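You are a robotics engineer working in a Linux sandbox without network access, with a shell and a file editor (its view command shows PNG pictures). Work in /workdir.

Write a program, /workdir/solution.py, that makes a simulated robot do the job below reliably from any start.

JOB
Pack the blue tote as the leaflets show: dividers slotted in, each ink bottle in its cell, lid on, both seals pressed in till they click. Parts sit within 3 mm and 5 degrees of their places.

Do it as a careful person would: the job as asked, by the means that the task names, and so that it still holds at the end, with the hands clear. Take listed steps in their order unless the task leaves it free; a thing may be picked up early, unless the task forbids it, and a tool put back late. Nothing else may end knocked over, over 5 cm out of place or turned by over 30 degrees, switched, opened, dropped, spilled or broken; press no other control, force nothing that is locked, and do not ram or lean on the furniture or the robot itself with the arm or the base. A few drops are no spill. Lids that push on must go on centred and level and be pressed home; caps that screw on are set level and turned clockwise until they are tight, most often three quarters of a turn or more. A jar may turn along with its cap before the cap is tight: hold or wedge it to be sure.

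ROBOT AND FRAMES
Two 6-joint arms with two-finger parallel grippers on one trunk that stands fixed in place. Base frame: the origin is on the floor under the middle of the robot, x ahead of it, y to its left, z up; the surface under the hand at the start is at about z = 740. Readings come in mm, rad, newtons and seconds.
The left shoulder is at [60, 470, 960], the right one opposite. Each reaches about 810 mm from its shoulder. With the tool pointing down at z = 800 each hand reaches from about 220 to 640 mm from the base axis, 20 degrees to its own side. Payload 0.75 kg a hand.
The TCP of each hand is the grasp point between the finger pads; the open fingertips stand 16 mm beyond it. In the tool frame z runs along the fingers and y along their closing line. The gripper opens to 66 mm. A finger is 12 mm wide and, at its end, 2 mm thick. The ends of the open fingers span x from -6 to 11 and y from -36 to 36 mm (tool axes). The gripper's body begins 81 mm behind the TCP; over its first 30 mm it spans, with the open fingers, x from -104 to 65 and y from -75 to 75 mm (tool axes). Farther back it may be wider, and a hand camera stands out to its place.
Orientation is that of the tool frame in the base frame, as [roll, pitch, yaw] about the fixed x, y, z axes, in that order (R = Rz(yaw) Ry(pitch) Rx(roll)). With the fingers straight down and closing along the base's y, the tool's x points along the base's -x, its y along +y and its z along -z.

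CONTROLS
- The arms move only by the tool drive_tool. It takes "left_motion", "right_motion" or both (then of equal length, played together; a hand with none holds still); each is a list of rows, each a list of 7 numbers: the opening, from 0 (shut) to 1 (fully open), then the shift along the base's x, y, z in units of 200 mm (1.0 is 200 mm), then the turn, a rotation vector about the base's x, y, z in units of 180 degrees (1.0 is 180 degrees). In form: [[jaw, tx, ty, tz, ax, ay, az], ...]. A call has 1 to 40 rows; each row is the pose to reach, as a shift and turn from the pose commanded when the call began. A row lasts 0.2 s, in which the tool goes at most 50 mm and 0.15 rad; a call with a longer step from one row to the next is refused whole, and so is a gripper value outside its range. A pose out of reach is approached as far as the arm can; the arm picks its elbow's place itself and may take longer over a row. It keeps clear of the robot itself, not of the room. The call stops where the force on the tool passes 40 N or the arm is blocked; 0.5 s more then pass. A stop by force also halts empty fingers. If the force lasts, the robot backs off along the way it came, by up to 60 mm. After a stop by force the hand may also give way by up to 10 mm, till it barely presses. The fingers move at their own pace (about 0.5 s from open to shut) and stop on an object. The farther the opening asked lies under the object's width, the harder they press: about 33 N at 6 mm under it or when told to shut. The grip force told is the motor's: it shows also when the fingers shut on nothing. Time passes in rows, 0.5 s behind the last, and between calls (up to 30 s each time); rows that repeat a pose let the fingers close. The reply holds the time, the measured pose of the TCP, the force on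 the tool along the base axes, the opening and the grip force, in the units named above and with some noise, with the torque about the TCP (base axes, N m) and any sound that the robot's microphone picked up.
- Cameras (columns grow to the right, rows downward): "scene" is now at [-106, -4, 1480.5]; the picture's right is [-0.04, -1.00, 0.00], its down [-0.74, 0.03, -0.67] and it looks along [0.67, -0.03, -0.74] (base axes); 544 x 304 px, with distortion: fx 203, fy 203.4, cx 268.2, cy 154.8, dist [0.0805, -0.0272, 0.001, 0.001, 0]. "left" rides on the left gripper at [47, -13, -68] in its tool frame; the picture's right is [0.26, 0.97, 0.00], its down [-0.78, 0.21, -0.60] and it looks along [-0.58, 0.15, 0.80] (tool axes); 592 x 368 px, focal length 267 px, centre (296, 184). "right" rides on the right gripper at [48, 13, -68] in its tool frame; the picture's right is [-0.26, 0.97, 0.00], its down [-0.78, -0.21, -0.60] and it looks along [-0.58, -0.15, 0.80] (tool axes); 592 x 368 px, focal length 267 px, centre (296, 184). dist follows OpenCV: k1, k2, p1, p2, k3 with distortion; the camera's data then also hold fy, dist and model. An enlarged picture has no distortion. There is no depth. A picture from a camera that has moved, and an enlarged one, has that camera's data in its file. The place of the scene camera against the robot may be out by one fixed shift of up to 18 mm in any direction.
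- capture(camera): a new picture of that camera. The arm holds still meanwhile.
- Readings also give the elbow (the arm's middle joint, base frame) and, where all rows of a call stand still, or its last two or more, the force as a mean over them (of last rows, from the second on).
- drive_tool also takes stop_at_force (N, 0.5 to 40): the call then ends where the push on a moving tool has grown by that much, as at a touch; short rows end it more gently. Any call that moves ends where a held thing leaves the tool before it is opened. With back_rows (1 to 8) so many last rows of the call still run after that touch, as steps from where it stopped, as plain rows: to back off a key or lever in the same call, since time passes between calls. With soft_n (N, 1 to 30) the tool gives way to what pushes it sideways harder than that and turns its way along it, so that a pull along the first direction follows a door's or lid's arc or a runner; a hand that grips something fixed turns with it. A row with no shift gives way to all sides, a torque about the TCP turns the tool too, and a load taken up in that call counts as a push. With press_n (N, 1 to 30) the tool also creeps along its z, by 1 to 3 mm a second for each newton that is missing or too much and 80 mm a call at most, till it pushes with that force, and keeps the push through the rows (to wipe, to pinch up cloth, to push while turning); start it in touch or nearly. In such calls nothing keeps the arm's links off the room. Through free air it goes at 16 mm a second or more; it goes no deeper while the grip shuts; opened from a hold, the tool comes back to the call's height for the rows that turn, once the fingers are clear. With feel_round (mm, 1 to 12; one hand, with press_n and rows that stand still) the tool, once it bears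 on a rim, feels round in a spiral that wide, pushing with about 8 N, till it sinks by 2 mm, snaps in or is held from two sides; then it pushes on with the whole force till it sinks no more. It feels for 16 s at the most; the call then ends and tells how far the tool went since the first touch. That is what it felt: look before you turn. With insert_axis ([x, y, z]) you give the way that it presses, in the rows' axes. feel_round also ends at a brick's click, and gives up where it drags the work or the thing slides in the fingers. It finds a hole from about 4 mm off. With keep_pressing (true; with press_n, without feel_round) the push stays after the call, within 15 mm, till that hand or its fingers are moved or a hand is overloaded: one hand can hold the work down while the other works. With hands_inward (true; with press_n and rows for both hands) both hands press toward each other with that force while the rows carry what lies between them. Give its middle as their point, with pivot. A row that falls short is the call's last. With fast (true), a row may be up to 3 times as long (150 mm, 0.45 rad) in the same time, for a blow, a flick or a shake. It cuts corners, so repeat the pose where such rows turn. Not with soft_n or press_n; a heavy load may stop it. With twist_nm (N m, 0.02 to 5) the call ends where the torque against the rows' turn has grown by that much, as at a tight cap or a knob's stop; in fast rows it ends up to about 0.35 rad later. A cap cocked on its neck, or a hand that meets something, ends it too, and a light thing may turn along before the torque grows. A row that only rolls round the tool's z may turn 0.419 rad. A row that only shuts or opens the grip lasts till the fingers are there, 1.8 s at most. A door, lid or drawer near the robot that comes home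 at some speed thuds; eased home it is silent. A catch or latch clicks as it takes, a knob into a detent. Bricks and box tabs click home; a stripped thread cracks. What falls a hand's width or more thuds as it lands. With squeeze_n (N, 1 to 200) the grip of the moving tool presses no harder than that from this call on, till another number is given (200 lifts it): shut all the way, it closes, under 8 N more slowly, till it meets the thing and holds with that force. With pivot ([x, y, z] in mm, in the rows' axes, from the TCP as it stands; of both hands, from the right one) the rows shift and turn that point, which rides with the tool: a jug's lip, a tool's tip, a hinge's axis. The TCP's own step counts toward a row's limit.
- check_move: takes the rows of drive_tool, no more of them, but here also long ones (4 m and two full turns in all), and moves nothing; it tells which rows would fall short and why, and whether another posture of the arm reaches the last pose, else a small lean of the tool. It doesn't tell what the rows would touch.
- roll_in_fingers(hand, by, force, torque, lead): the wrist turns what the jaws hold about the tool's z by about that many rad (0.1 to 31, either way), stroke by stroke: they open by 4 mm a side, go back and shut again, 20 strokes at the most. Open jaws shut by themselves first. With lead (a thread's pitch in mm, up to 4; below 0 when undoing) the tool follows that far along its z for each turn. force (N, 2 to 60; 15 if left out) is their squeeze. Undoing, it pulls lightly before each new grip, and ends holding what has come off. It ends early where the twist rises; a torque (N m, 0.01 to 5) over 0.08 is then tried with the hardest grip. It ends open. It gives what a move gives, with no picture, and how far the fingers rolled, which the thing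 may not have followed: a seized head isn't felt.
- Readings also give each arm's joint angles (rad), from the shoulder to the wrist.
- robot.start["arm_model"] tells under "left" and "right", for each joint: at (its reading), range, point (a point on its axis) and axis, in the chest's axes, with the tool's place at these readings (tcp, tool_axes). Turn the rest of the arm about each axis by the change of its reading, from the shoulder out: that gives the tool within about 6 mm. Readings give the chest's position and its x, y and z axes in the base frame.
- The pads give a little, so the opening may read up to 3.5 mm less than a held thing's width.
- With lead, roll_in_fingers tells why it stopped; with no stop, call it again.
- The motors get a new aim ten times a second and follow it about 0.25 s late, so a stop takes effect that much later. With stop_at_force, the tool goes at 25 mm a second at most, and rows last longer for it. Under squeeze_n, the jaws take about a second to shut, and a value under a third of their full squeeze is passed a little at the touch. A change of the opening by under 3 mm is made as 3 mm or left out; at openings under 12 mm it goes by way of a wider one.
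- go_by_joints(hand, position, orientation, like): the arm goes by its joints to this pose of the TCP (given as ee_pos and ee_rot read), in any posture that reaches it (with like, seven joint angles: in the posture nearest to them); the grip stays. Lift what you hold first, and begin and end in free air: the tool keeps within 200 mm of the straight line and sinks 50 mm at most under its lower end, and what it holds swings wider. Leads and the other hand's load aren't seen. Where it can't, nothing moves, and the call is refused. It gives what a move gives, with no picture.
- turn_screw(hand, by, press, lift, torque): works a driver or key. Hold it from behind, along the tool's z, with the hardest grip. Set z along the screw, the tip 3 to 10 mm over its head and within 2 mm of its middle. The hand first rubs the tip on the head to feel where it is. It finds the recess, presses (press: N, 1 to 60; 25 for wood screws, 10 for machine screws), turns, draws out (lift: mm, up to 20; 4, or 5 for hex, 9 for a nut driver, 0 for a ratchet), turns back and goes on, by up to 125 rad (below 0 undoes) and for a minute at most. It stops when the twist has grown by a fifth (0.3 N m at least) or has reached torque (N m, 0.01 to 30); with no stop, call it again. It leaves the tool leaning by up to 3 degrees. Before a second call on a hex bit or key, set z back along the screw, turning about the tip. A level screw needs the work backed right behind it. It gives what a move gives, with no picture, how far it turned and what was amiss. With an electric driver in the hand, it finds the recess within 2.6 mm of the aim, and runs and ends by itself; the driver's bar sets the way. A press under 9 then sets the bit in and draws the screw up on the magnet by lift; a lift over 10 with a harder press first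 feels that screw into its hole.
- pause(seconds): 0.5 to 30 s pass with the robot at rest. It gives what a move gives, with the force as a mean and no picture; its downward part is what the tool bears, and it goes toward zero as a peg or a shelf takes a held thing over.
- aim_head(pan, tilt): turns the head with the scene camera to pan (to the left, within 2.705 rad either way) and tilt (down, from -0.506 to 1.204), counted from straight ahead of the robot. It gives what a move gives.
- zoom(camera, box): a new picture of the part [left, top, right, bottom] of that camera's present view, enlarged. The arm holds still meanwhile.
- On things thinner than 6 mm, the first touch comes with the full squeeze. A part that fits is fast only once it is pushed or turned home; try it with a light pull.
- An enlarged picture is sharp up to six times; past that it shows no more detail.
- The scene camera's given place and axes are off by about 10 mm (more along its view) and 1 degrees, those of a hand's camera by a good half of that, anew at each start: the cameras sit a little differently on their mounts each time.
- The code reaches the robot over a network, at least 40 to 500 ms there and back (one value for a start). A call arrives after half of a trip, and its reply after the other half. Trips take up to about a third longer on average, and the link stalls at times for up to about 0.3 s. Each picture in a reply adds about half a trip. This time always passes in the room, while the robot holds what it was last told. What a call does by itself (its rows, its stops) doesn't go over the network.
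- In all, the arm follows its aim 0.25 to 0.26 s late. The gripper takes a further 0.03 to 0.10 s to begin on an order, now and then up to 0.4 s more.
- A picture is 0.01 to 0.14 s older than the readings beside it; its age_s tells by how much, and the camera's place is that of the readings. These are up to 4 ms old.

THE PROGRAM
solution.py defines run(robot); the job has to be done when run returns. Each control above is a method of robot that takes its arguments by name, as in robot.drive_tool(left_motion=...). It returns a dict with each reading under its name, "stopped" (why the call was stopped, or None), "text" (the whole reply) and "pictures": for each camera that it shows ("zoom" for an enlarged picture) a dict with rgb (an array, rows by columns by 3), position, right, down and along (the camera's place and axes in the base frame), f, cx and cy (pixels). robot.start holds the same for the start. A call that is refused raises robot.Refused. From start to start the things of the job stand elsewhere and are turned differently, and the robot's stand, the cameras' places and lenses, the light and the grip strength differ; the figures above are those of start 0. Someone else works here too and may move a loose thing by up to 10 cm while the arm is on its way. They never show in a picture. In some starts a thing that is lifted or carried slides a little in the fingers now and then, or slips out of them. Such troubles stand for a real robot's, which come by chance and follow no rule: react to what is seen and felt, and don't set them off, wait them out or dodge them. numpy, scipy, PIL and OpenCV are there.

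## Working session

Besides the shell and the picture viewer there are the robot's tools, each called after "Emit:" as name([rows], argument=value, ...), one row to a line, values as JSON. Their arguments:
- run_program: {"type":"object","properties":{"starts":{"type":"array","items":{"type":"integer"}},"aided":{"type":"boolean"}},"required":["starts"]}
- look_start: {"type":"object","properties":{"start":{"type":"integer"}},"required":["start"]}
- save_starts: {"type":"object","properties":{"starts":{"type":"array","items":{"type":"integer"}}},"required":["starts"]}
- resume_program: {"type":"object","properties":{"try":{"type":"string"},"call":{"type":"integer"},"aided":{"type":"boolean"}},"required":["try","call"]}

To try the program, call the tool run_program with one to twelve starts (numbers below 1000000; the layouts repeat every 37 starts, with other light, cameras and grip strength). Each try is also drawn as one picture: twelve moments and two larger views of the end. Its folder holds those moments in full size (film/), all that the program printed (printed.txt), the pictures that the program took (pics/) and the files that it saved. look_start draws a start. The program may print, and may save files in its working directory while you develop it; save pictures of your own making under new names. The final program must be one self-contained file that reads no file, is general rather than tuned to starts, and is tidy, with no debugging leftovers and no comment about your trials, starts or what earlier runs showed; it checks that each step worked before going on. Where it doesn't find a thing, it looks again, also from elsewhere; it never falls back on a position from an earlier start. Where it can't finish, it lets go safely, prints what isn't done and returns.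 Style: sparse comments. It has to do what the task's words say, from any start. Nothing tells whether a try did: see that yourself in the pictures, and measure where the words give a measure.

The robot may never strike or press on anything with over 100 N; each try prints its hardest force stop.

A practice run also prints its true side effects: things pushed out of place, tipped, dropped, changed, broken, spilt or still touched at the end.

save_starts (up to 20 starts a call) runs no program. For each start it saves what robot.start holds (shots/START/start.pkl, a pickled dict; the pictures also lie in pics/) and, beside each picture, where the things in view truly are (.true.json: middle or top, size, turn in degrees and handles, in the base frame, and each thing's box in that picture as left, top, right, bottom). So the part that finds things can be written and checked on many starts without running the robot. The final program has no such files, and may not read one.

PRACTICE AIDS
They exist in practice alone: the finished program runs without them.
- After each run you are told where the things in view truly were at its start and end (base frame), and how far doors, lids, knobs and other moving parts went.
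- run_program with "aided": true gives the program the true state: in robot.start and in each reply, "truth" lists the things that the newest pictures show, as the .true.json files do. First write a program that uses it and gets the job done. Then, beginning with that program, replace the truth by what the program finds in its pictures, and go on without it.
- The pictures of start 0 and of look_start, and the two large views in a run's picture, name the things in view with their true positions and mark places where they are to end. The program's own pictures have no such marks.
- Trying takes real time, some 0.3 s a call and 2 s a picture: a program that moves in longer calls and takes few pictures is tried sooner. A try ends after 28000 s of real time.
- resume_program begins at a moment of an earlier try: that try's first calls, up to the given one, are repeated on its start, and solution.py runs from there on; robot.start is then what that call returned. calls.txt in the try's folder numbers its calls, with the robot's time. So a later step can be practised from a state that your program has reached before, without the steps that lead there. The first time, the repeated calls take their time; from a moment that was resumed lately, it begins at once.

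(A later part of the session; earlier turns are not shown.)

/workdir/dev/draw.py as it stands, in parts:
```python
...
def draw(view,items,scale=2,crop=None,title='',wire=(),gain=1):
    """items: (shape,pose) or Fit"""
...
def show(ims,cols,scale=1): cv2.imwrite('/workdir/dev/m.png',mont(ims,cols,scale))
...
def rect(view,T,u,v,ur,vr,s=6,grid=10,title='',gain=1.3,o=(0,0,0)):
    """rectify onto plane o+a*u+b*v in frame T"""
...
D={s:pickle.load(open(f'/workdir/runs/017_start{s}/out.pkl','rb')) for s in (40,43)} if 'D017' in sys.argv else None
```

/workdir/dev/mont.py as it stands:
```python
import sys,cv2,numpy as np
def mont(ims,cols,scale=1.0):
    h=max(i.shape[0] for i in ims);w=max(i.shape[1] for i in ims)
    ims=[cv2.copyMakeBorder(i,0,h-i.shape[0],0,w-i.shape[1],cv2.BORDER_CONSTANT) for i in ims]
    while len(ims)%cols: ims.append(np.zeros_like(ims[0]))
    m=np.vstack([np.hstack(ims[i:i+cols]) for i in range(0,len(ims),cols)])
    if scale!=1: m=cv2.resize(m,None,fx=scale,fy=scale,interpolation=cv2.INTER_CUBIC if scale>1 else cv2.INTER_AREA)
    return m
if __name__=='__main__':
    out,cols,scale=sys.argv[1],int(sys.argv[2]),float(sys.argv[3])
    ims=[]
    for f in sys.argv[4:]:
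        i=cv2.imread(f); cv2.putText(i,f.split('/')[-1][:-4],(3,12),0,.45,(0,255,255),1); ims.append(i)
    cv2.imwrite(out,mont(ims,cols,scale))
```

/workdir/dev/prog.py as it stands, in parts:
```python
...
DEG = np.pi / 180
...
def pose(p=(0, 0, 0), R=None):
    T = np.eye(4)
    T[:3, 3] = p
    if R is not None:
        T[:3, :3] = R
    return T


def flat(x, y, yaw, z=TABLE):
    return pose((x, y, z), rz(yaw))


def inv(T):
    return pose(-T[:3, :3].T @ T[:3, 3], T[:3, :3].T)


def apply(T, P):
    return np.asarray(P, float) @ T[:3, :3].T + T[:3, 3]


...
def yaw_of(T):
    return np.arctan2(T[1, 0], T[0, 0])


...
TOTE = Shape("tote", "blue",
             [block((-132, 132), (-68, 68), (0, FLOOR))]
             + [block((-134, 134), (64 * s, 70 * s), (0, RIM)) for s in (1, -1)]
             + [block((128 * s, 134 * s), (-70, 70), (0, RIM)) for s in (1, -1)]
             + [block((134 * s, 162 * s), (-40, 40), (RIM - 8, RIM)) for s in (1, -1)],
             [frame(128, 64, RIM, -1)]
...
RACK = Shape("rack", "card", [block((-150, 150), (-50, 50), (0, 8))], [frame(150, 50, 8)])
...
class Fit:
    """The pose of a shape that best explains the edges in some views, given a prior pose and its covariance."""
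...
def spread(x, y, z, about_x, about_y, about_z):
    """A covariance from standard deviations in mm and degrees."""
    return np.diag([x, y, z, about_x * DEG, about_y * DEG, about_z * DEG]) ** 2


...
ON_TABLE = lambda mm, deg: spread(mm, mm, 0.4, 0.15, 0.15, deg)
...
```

View /workdir/start0/pics/000_scene.png

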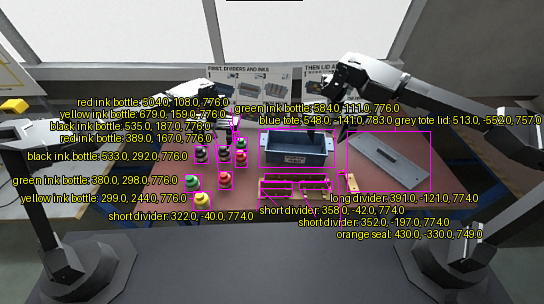

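View /workdir/dev/layouts.png

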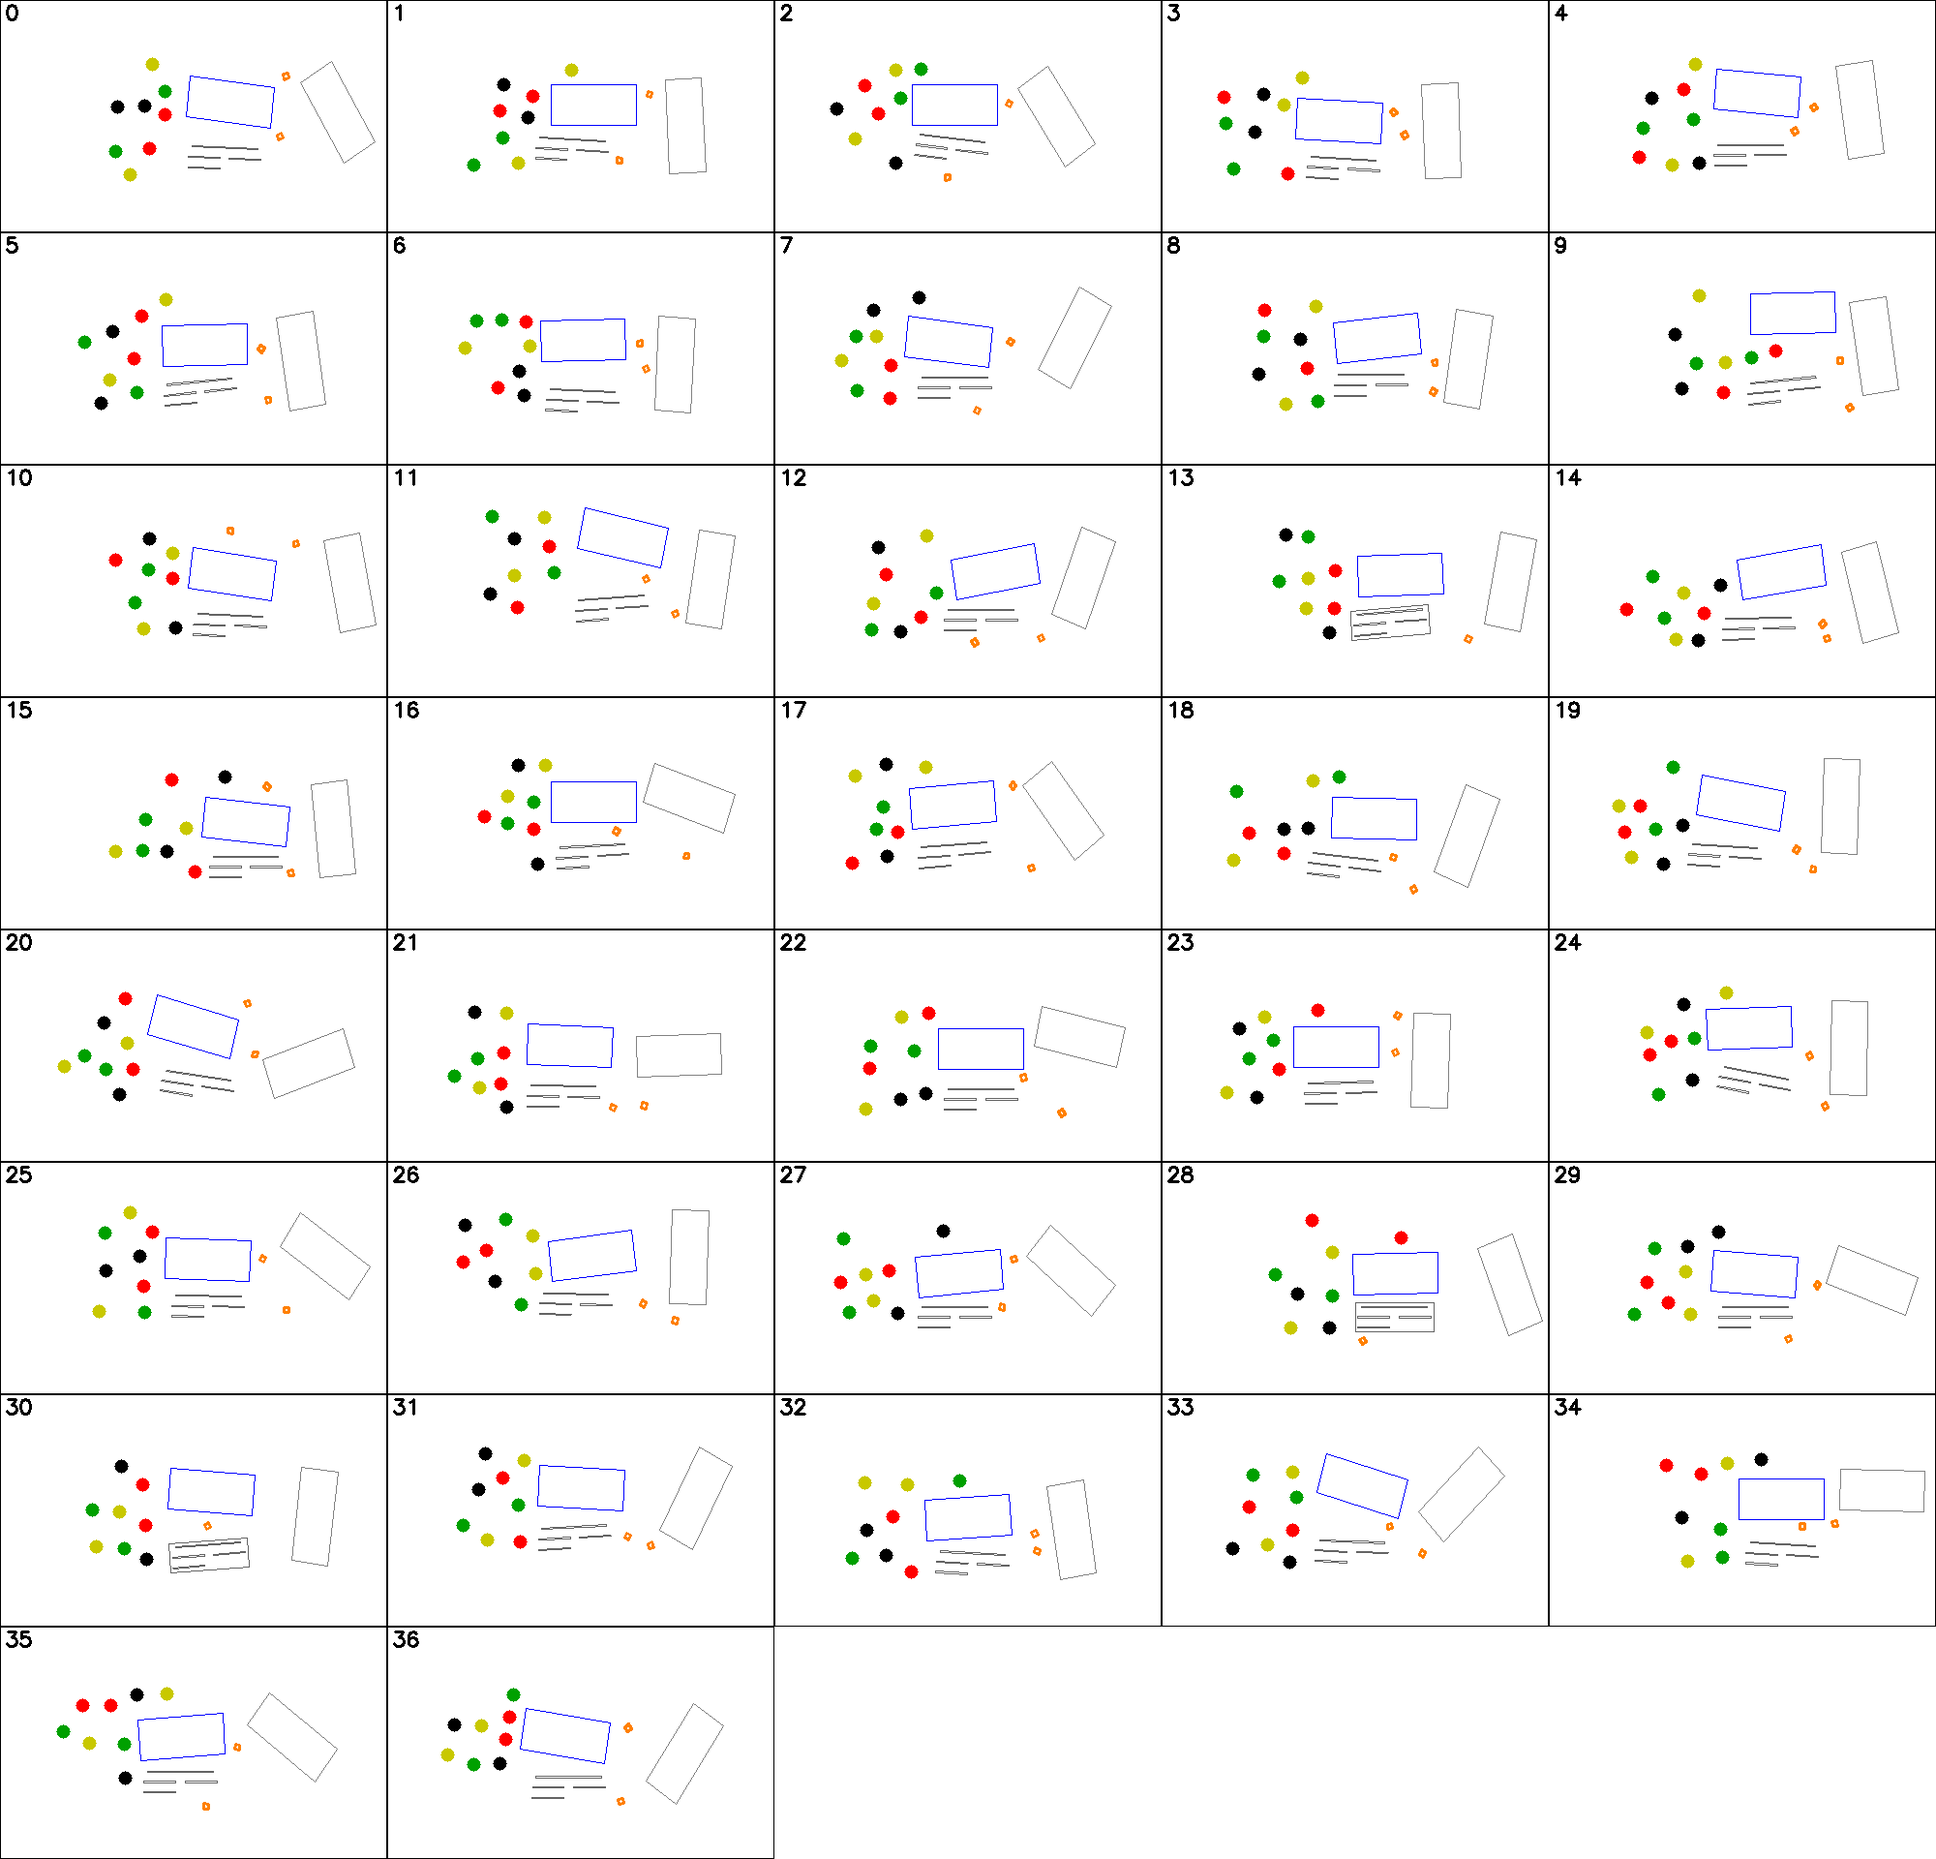

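```bash
cd /workdir && python -c "
import json
d=json.load(open('shots/0/pics/000_scene.true.json'))
for k,v in d.items():
    if k!='things': print(k,v)
for t in d['things']: print({k:v for k,v in t.items() if k!='box'})
"; ls runs | tail -30; ls runs/017_start40
```

```text
time_s 0.0
{'name': 'blue tote', 'centre': [548.0, -141.0, 783.0], 'size': [324.0, 140.0, 86.0], 'yaw': -97.0, 'tilt': 0, 'foot_top_z': [740.0, 826.0]}
{'name': 'long divider', 'centre': [391.0, -121.0, 774.0], 'size': [250.0, 4.0, 52.0], 'yaw': -92.0, 'tilt': 0, 'foot_top_z': [748.0, 800.0]}
{'name': 'short divider', 'centre': [358.0, -42.0, 774.0], 'size': [122.0, 4.0, 52.0], 'yaw': -92.0, 'tilt': 0, 'foot_top_z': [748.0, 800.0]}
{'name': 'short divider', 'centre': [352.0, -197.0, 774.0], 'size': [122.0, 4.0, 52.0], 'yaw': -92.0, 'tilt': 0, 'foot_top_z': [748.0, 800.0]}
{'name': 'short divider', 'centre': [322.0, -40.0, 774.0], 'size': [122.0, 4.0, 52.0], 'yaw': -92.0, 'tilt': 0, 'foot_top_z': [748.0, 800.0]}
{'name': 'red ink bottle', 'centre': [389.0, 167.0, 776.0], 'size': [52.0, 52.0, 73.0], 'yaw': 71.0, 'tilt': 0, 'foot_top_z': [740.0, 813.0]}
{'name': 'black ink bottle', 'centre': [535.0, 187.0, 776.0], 'size': [52.0, 52.0, 73.0], 'yaw': 91.0, 'tilt': 0, 'foot_top_z': [740.0, 813.0]}
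{'name': 'yellow ink bottle', 'centre': [679.0, 159.0, 776.0], 'size': [52.0, 52.0, 73.0], 'yaw': 86.0, 'tilt': 0, 'foot_top_z': [740.0, 813.0]}
{'name': 'green ink bottle', 'centre': [584.0, 111.0, 776.0], 'size': [52.0, 52.0, 73.0], 'yaw': 177.0, 'tilt': 0, 'foot_top_z': [740.0, 813.0]}
{'name': 'green ink bottle', 'centre': [380.0, 298.0, 776.0], 'size': [52.0, 52.0, 73.0], 'yaw': -160.0, 'tilt': 0, 'foot_top_z': [740.0, 813.0]}
{'name': 'yellow ink bottle', 'centre': [299.0, 244.0, 776.0], 'size': [52.0, 52.0, 73.0], 'yaw': -89.0, 'tilt': 0, 'foot_top_z': [740.0, 813.0]}
{'name': 'black ink bottle', 'centre': [533.0, 292.0, 776.0], 'size': [52.0, 52.0, 73.0], 'yaw': -73.0, 'tilt': 0, 'foot_top_z': [740.0, 813.0]}
{'name': 'red ink bottle', 'centre': [504.0, 108.0, 776.0], 'size': [52.0, 52.0, 73.0], 'yaw': -13.0, 'tilt': 0, 'foot_top_z': [740.0, 813.0]}
{'name': 'grey tote lid', 'centre': [513.0, -552.0, 757.0], 'size': [324.0, 140.0, 34.0], 'yaw': -149.0, 'tilt': 0, 'foot_top_z': [740.0, 774.0]}
{'name': 'orange seal', 'centre': [637.0, -353.0, 749.0], 'size': [18.0, 18.0, 32.0], 'yaw': 12.0, 'tilt': 91, 'foot_top_z': [740.0, 758.0]}
{'name': 'orange seal', 'centre': [430.0, -330.0, 749.0], 'size': [18.0, 18.0, 32.0], 'yaw': -75.0, 'tilt': 91, 'foot_top_z': [740.0, 758.0]}
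004_start1
005_start1
006_start1
007_start1
008_start1
008_start3
008_start6
009_start39
009_start42
009_start46
009_start47
009_start48
009_start50
009_start52
009_start61
009_start65
009_start67
009_start71
009_start73
010_start1
010_start3
011_start1
012_start1
013_start1
014_start1
015_start6
016_start40
016_start43
017_start40
017_start43
calls.txt
film
film.png
out.pkl
pics
printed.txt
rec.pkl
solution.py
```

```bash
cd /workdir/dev && cat > t.py <<'E'
import sys; sys.argv.append('D017')
from draw import *
ims=[]
for s in (40,43):
    V,tr,x,tote,casts=D[s]
    print(s,[t for t,v in V])
    for t,v in V:
        if t in('rack',): ims.append(draw(v,[],1.3,title=f'{s} {t} {v.camera}',gain=1.2))
print([(t['name'],t['centre'],t['yaw']) for t in D[40][1] if 'div' in t['name'] or 'rack' in t['name'] or 'hold' in t['name']])
print([(t['name'],t['centre'],t['yaw']) for t in D[43][1] if 'div' in t['name'] or 'rack' in t['name'] or 'hold' in t['name']])
show(ims,2)
E
python t.py
```

```text
40 ['over', 'over', 'green', 'yellow', 'black', 'black', 'red', 'red', 'rack', 'rack', 'rack', 'lid', 'lid', 'lid', 'lid', 'seal', 'seal', 'seal', 'seal', 'tote', 'tote']
43 ['over', 'over', 'green', 'yellow', 'black', 'black', 'red', 'red', 'rack', 'rack', 'rack', 'lid', 'lid', 'lid', 'lid', 'seal', 'seal', 'seal', 'seal', 'tote', 'tote']
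[('long divider', [354.0, 44.0, 774.0], -93.0), ('short divider', [322.0, 124.0, 774.0], -93.0), ('short divider', [315.0, -32.0, 774.0], -93.0), ('short divider', [286.0, 126.0, 774.0], -93.0)]
[('long divider', [355.0, -8.0, 774.0], -92.0), ('short divider', [322.0, 72.0, 774.0], -92.0), ('short divider', [315.0, -84.0, 774.0], -92.0), ('short divider', [286.0, 73.0, 774.0], -92.0)]
```

View /workdir/dev/m.png

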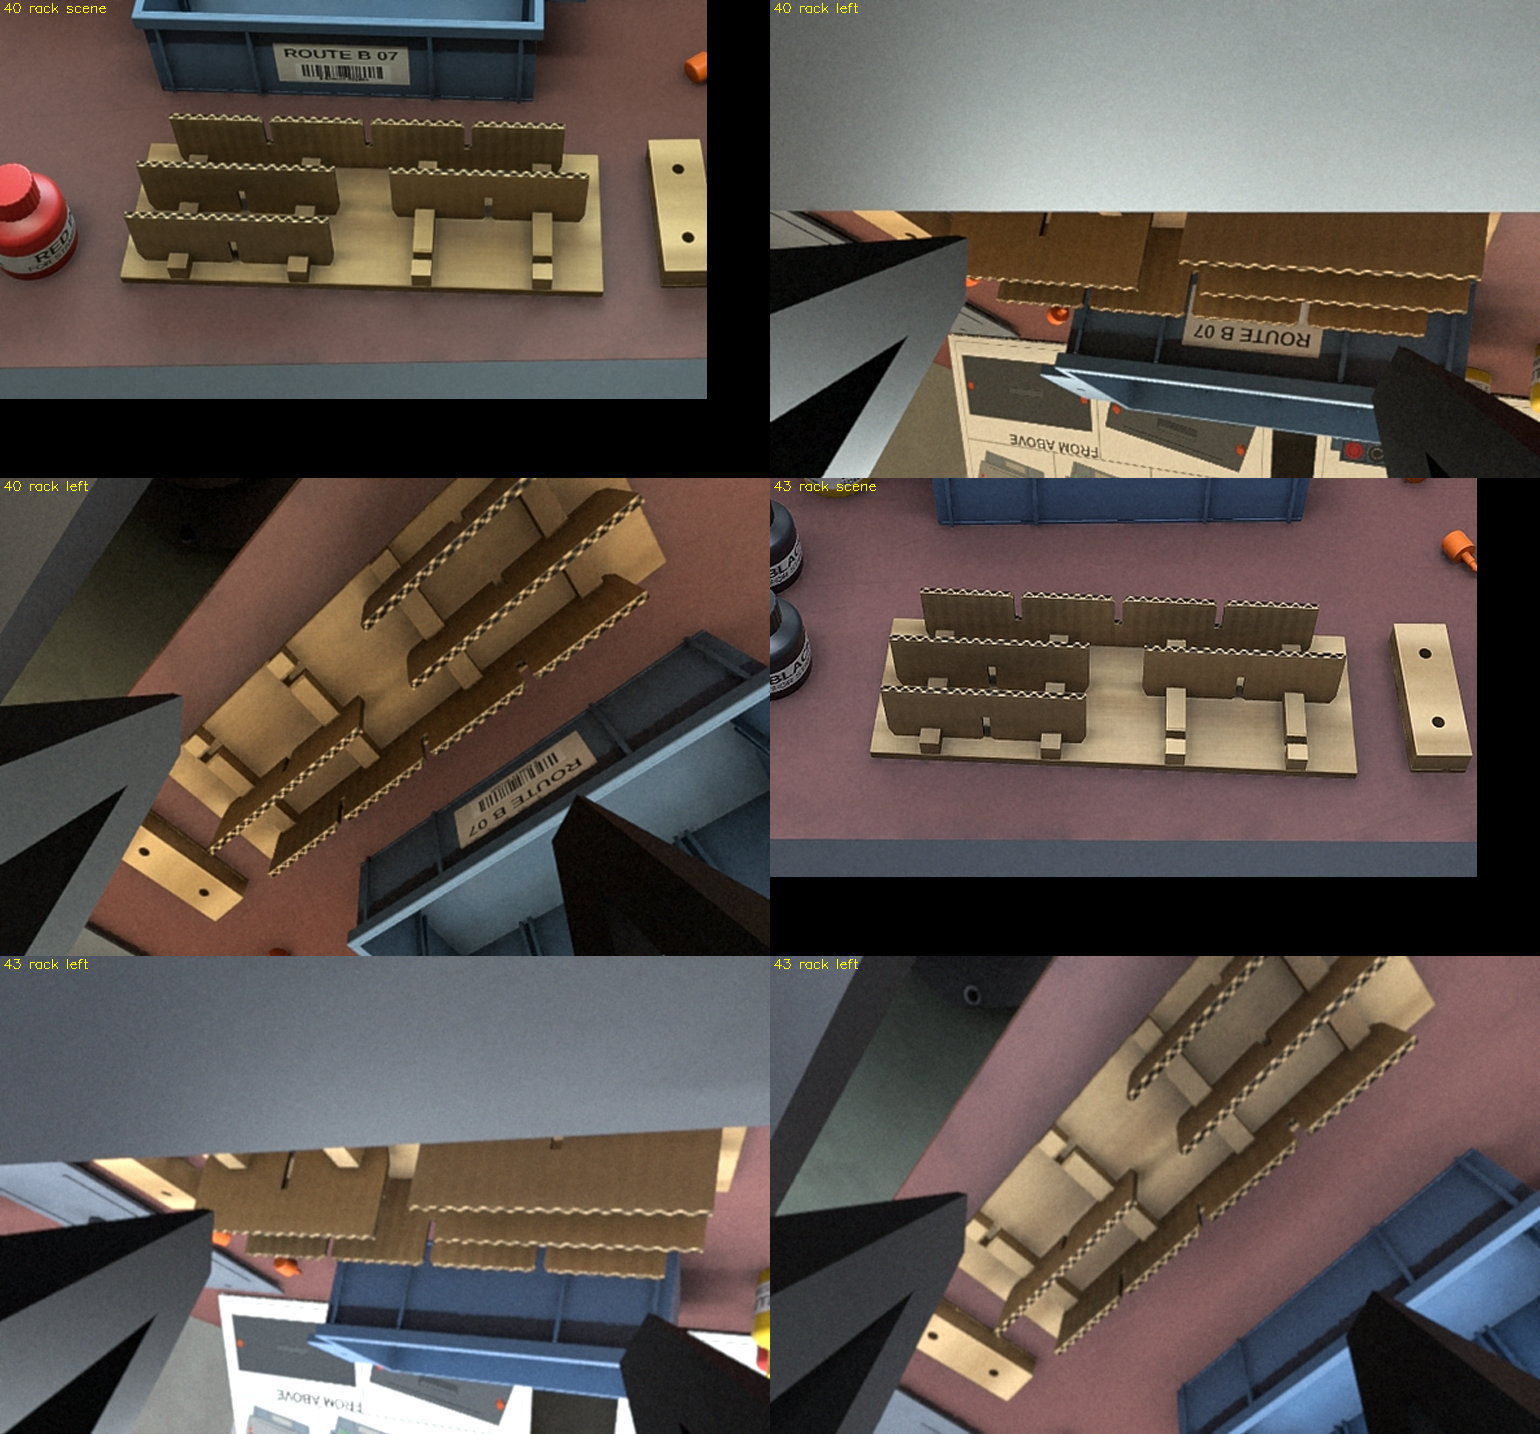

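```bash
cd /workdir/dev && cat > t.py <<'E'
import sys; sys.argv.append('D017')
from draw import *
ims=[]
V,tr,x,tote,casts=D[43]
rv=[v for t,v in V if t=='rack']
ld=[t for t in tr if t['name']=='long divider'][0]
T=flat(*ld['centre'][:2],ld['yaw']*DEG)@pose((0,-36,0))
for v in rv: v.bodies=[]
f=Fit(RACK,T,ON_TABLE(4,1),[rv[0],rv[2]]); T=f.pose; print(T[:3,3],yaw_of(T)/DEG,f.share)
ims.append(rect(rv[0],T,X,Z,(-145,145),(0,66),5,title='long front',o=(0,34,0)))
ims.append(rect(rv[1],T,X,Z,(-145,145),(0,66),5,title='long front hand',o=(0,34,0)))
ims.append(rect(rv[0],T,X,Z,(-145,145),(0,66),5,title='mid',o=(0,-2,0)))
ims.append(rect(rv[0],T,X,Z,(-145,145),(0,66),5,title='front',o=(0,-38,0)))
show(ims,1)
E
python t.py
```

```text
[319.75  -4.44 739.67] -91.97388881279866 0.6323024054982818
```

View /workdir/dev/m.png

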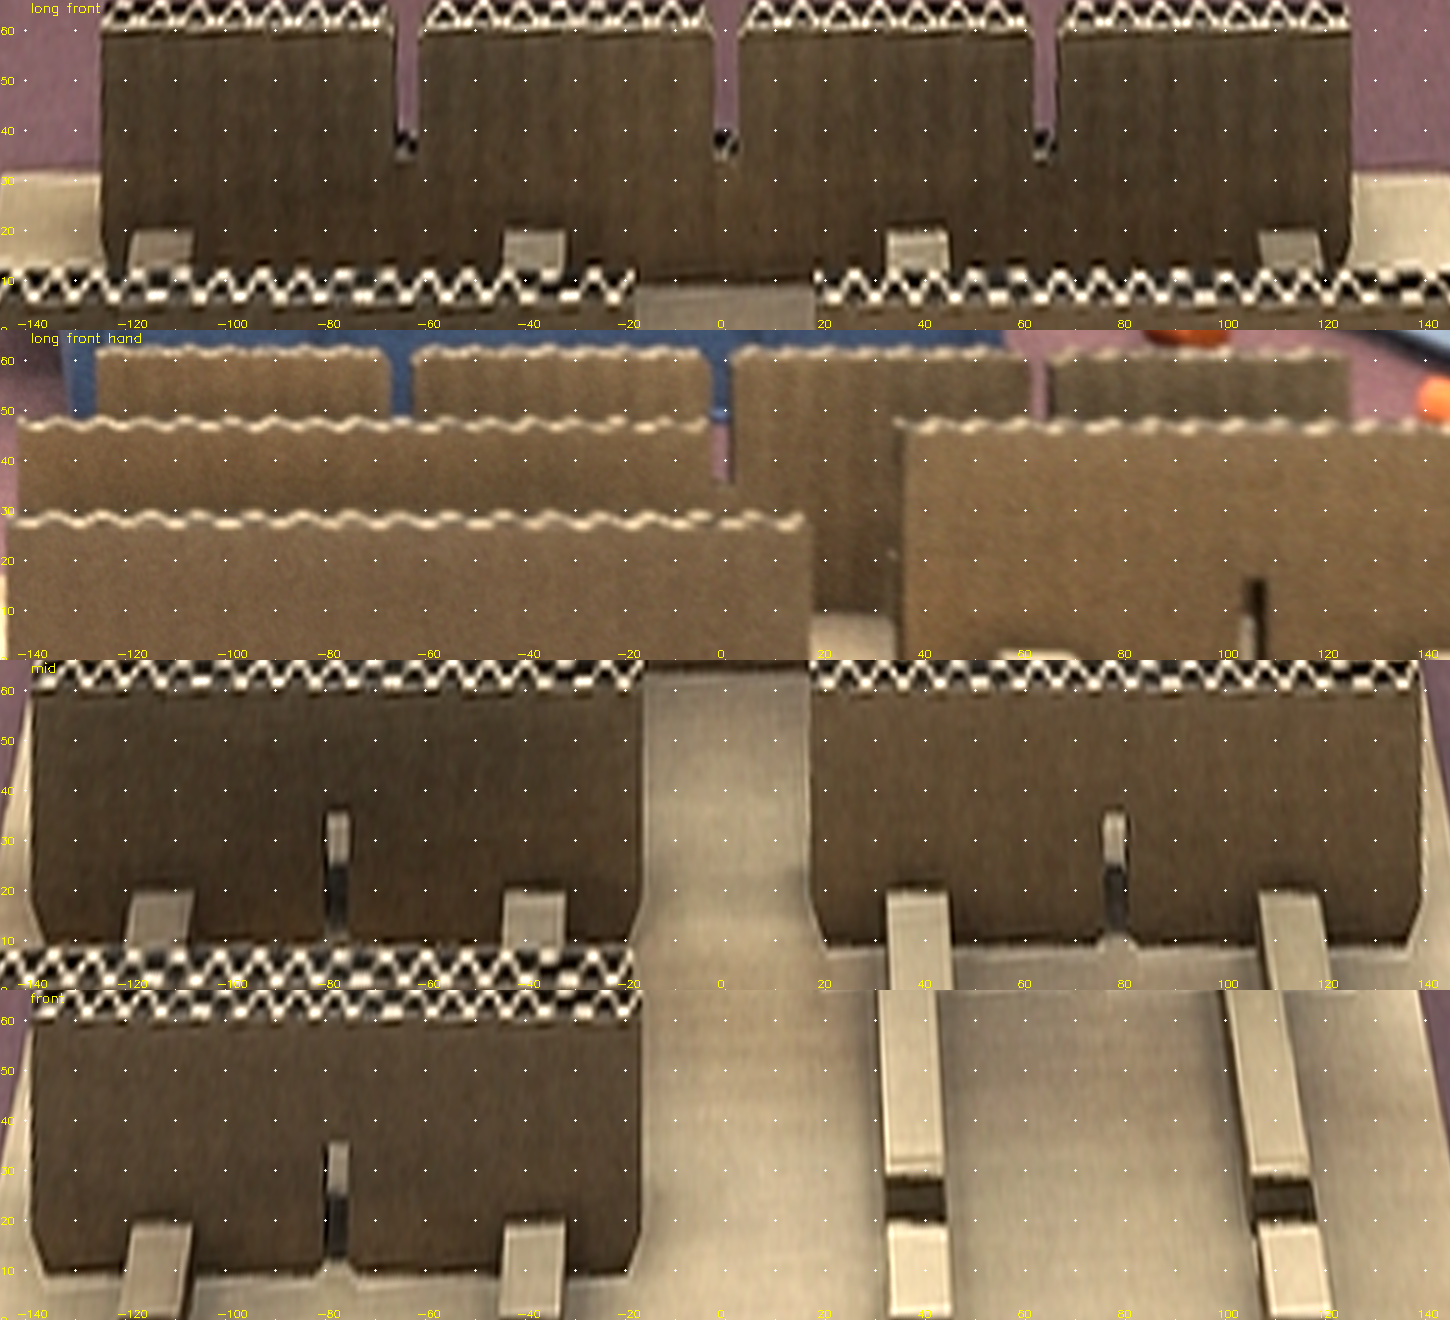

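```bash
cd /workdir/dev && cat > t.py <<'E'
import sys; sys.argv.append('D017')
from draw import *
ims=[]
for s in (40,43):
    V,tr,x,tote,casts=D[s]
    for t,v in V:
        if t=='tote':
            v.bodies=[]
            f=Fit(TOTE,tote,spread(1,1,1,.3,.3,.3),[v]); T=f.pose; print(apply(inv(T),v.pose[:3,3]),f.share)
            ims.append(draw(v,[],1.3,gain=1.4))
show(ims,2)
E
python t.py
```

```text
[-160.    146.63  249.02] 0.8272425249169435
[-210.73   52.96  250.78] 0.9683098591549296
[-132.16  176.22  248.18] 0.8706624605678234
[-201.92   92.9   248.44] 0.8896321070234113
```

View /workdir/dev/m.png

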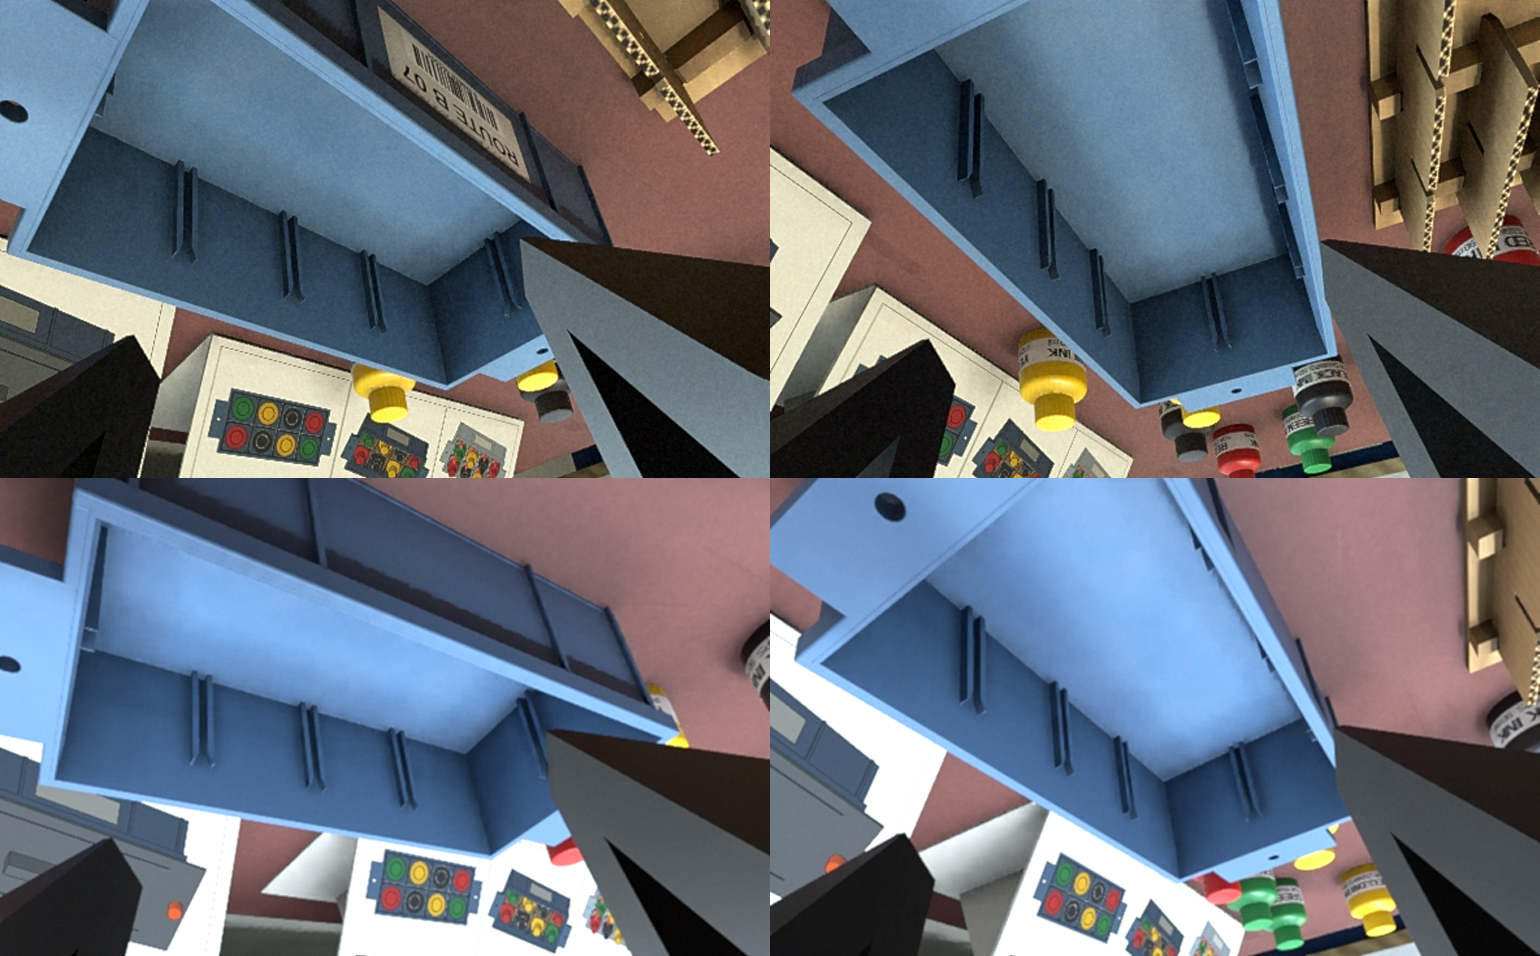

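```bash
cd /workdir/dev && cat > t.py <<'E'
import sys; sys.argv.append('D017')
from draw import *
ims=[]
V,tr,x,tote,casts=D[43]
rv=[v for t,v in V if t=='rack']
def ray(v,u,w): return v.pose[:3,3], v.pose[:3,:3]@np.r_[(np.array([u,w])-v.centre)/v.f,1]
for s,pts in ((43,[(0,(1165-956)/1.3),(770/1.3,(1125-956)/1.3)]),(40,[(150/1.3,211/1.3),(770/1.3,213/1.3)])):
    v=[v for t,v in D[s][0] if t=='rack'][1]
    for p in pts:
        o,d=ray(v,*p); print(s,o,[ (o+d*(z-o[2])/d[2]).round(0) for z in (900,880,860,840,820)])
for s,pts in ((40,[(0,367/1.3),(707/1.3,358/1.3)]),(43,[(0,(840-478)/1.3),(540,(842-478)/1.3)])):
    v=[v for t,v in D[s][0] if t=='rack'][0]
    for p in pts:
        o,d=ray(v,*p); print(s,o,[ (o+d*(z-o[2])/d[2]).round(0) for z in (900,880,860,840,820,740)])
st,log=pickle.load(open('/workdir/runs/017_start43/rec.pkl','rb'))
for n,k,r in log:
    if n=='capture' and k['camera']=='scene': ims.append(cv2.resize(r['pictures']['scene']['rgb'][:,:,::-1],None,fx=2,fy=2,interpolation=cv2.INTER_CUBIC))
show(ims,1)
E
python t.py; ls ../runs/017_start43/film
```

```text
43 [ 58.1  132.07 908.74] [array([ 72., 106., 900.]), array([105.,  45., 880.]), array([137., -16., 860.]), array([170., -77., 840.]), array([ 202., -138.,  820.])]
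43 [ 58.1  132.07 908.74] [array([ 72., 133., 900.]), array([105., 136., 880.]), array([137., 139., 860.]), array([169., 142., 840.]), array([201., 145., 820.])]
40 [ 49.49 169.52 907.94] [array([ 64., 154., 900.]), array([ 99., 113., 880.]), array([135.,  73., 860.]), array([170.,  33., 840.]), array([206.,  -7., 820.])]
40 [ 49.49 169.52 907.94] [array([ 64., 171., 900.]), array([100., 176., 880.]), array([135., 181., 860.]), array([171., 186., 840.]), array([207., 191., 820.])]
40 [-116.45   -9.73 1471.43] [array([150., 202., 900.]), array([159., 210., 880.]), array([168., 217., 860.]), array([178., 224., 840.]), array([187., 232., 820.]), array([224., 261., 740.])]
40 [-116.45   -9.73 1471.43] [array([ 146., -128.,  900.]), array([ 155., -133.,  880.]), array([ 164., -137.,  860.]), array([ 173., -141.,  840.]), array([ 183., -145.,  820.]), array([ 219., -162.,  740.])]
43 [-128.65    5.32 1481.13] [array([145., 158., 900.]), array([154., 163., 880.]), array([164., 169., 860.]), array([173., 174., 840.]), array([183., 179., 820.]), array([220., 200., 740.])]
43 [-128.65    5.32 1481.13] [array([ 148., -169.,  900.]), array([ 158., -175.,  880.]), array([ 167., -181.,  860.]), array([ 177., -187.,  840.]), array([ 186., -193.,  820.]), array([ 224., -217.,  740.])]
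00_0s.png
01_11s.png
02_37s.png
03_45s.png
04_60s.png
05_77s.png
06_91s.png
07_107s.png
08_123s.png
09_133s.png
10_149s.png
11_157s.png
```

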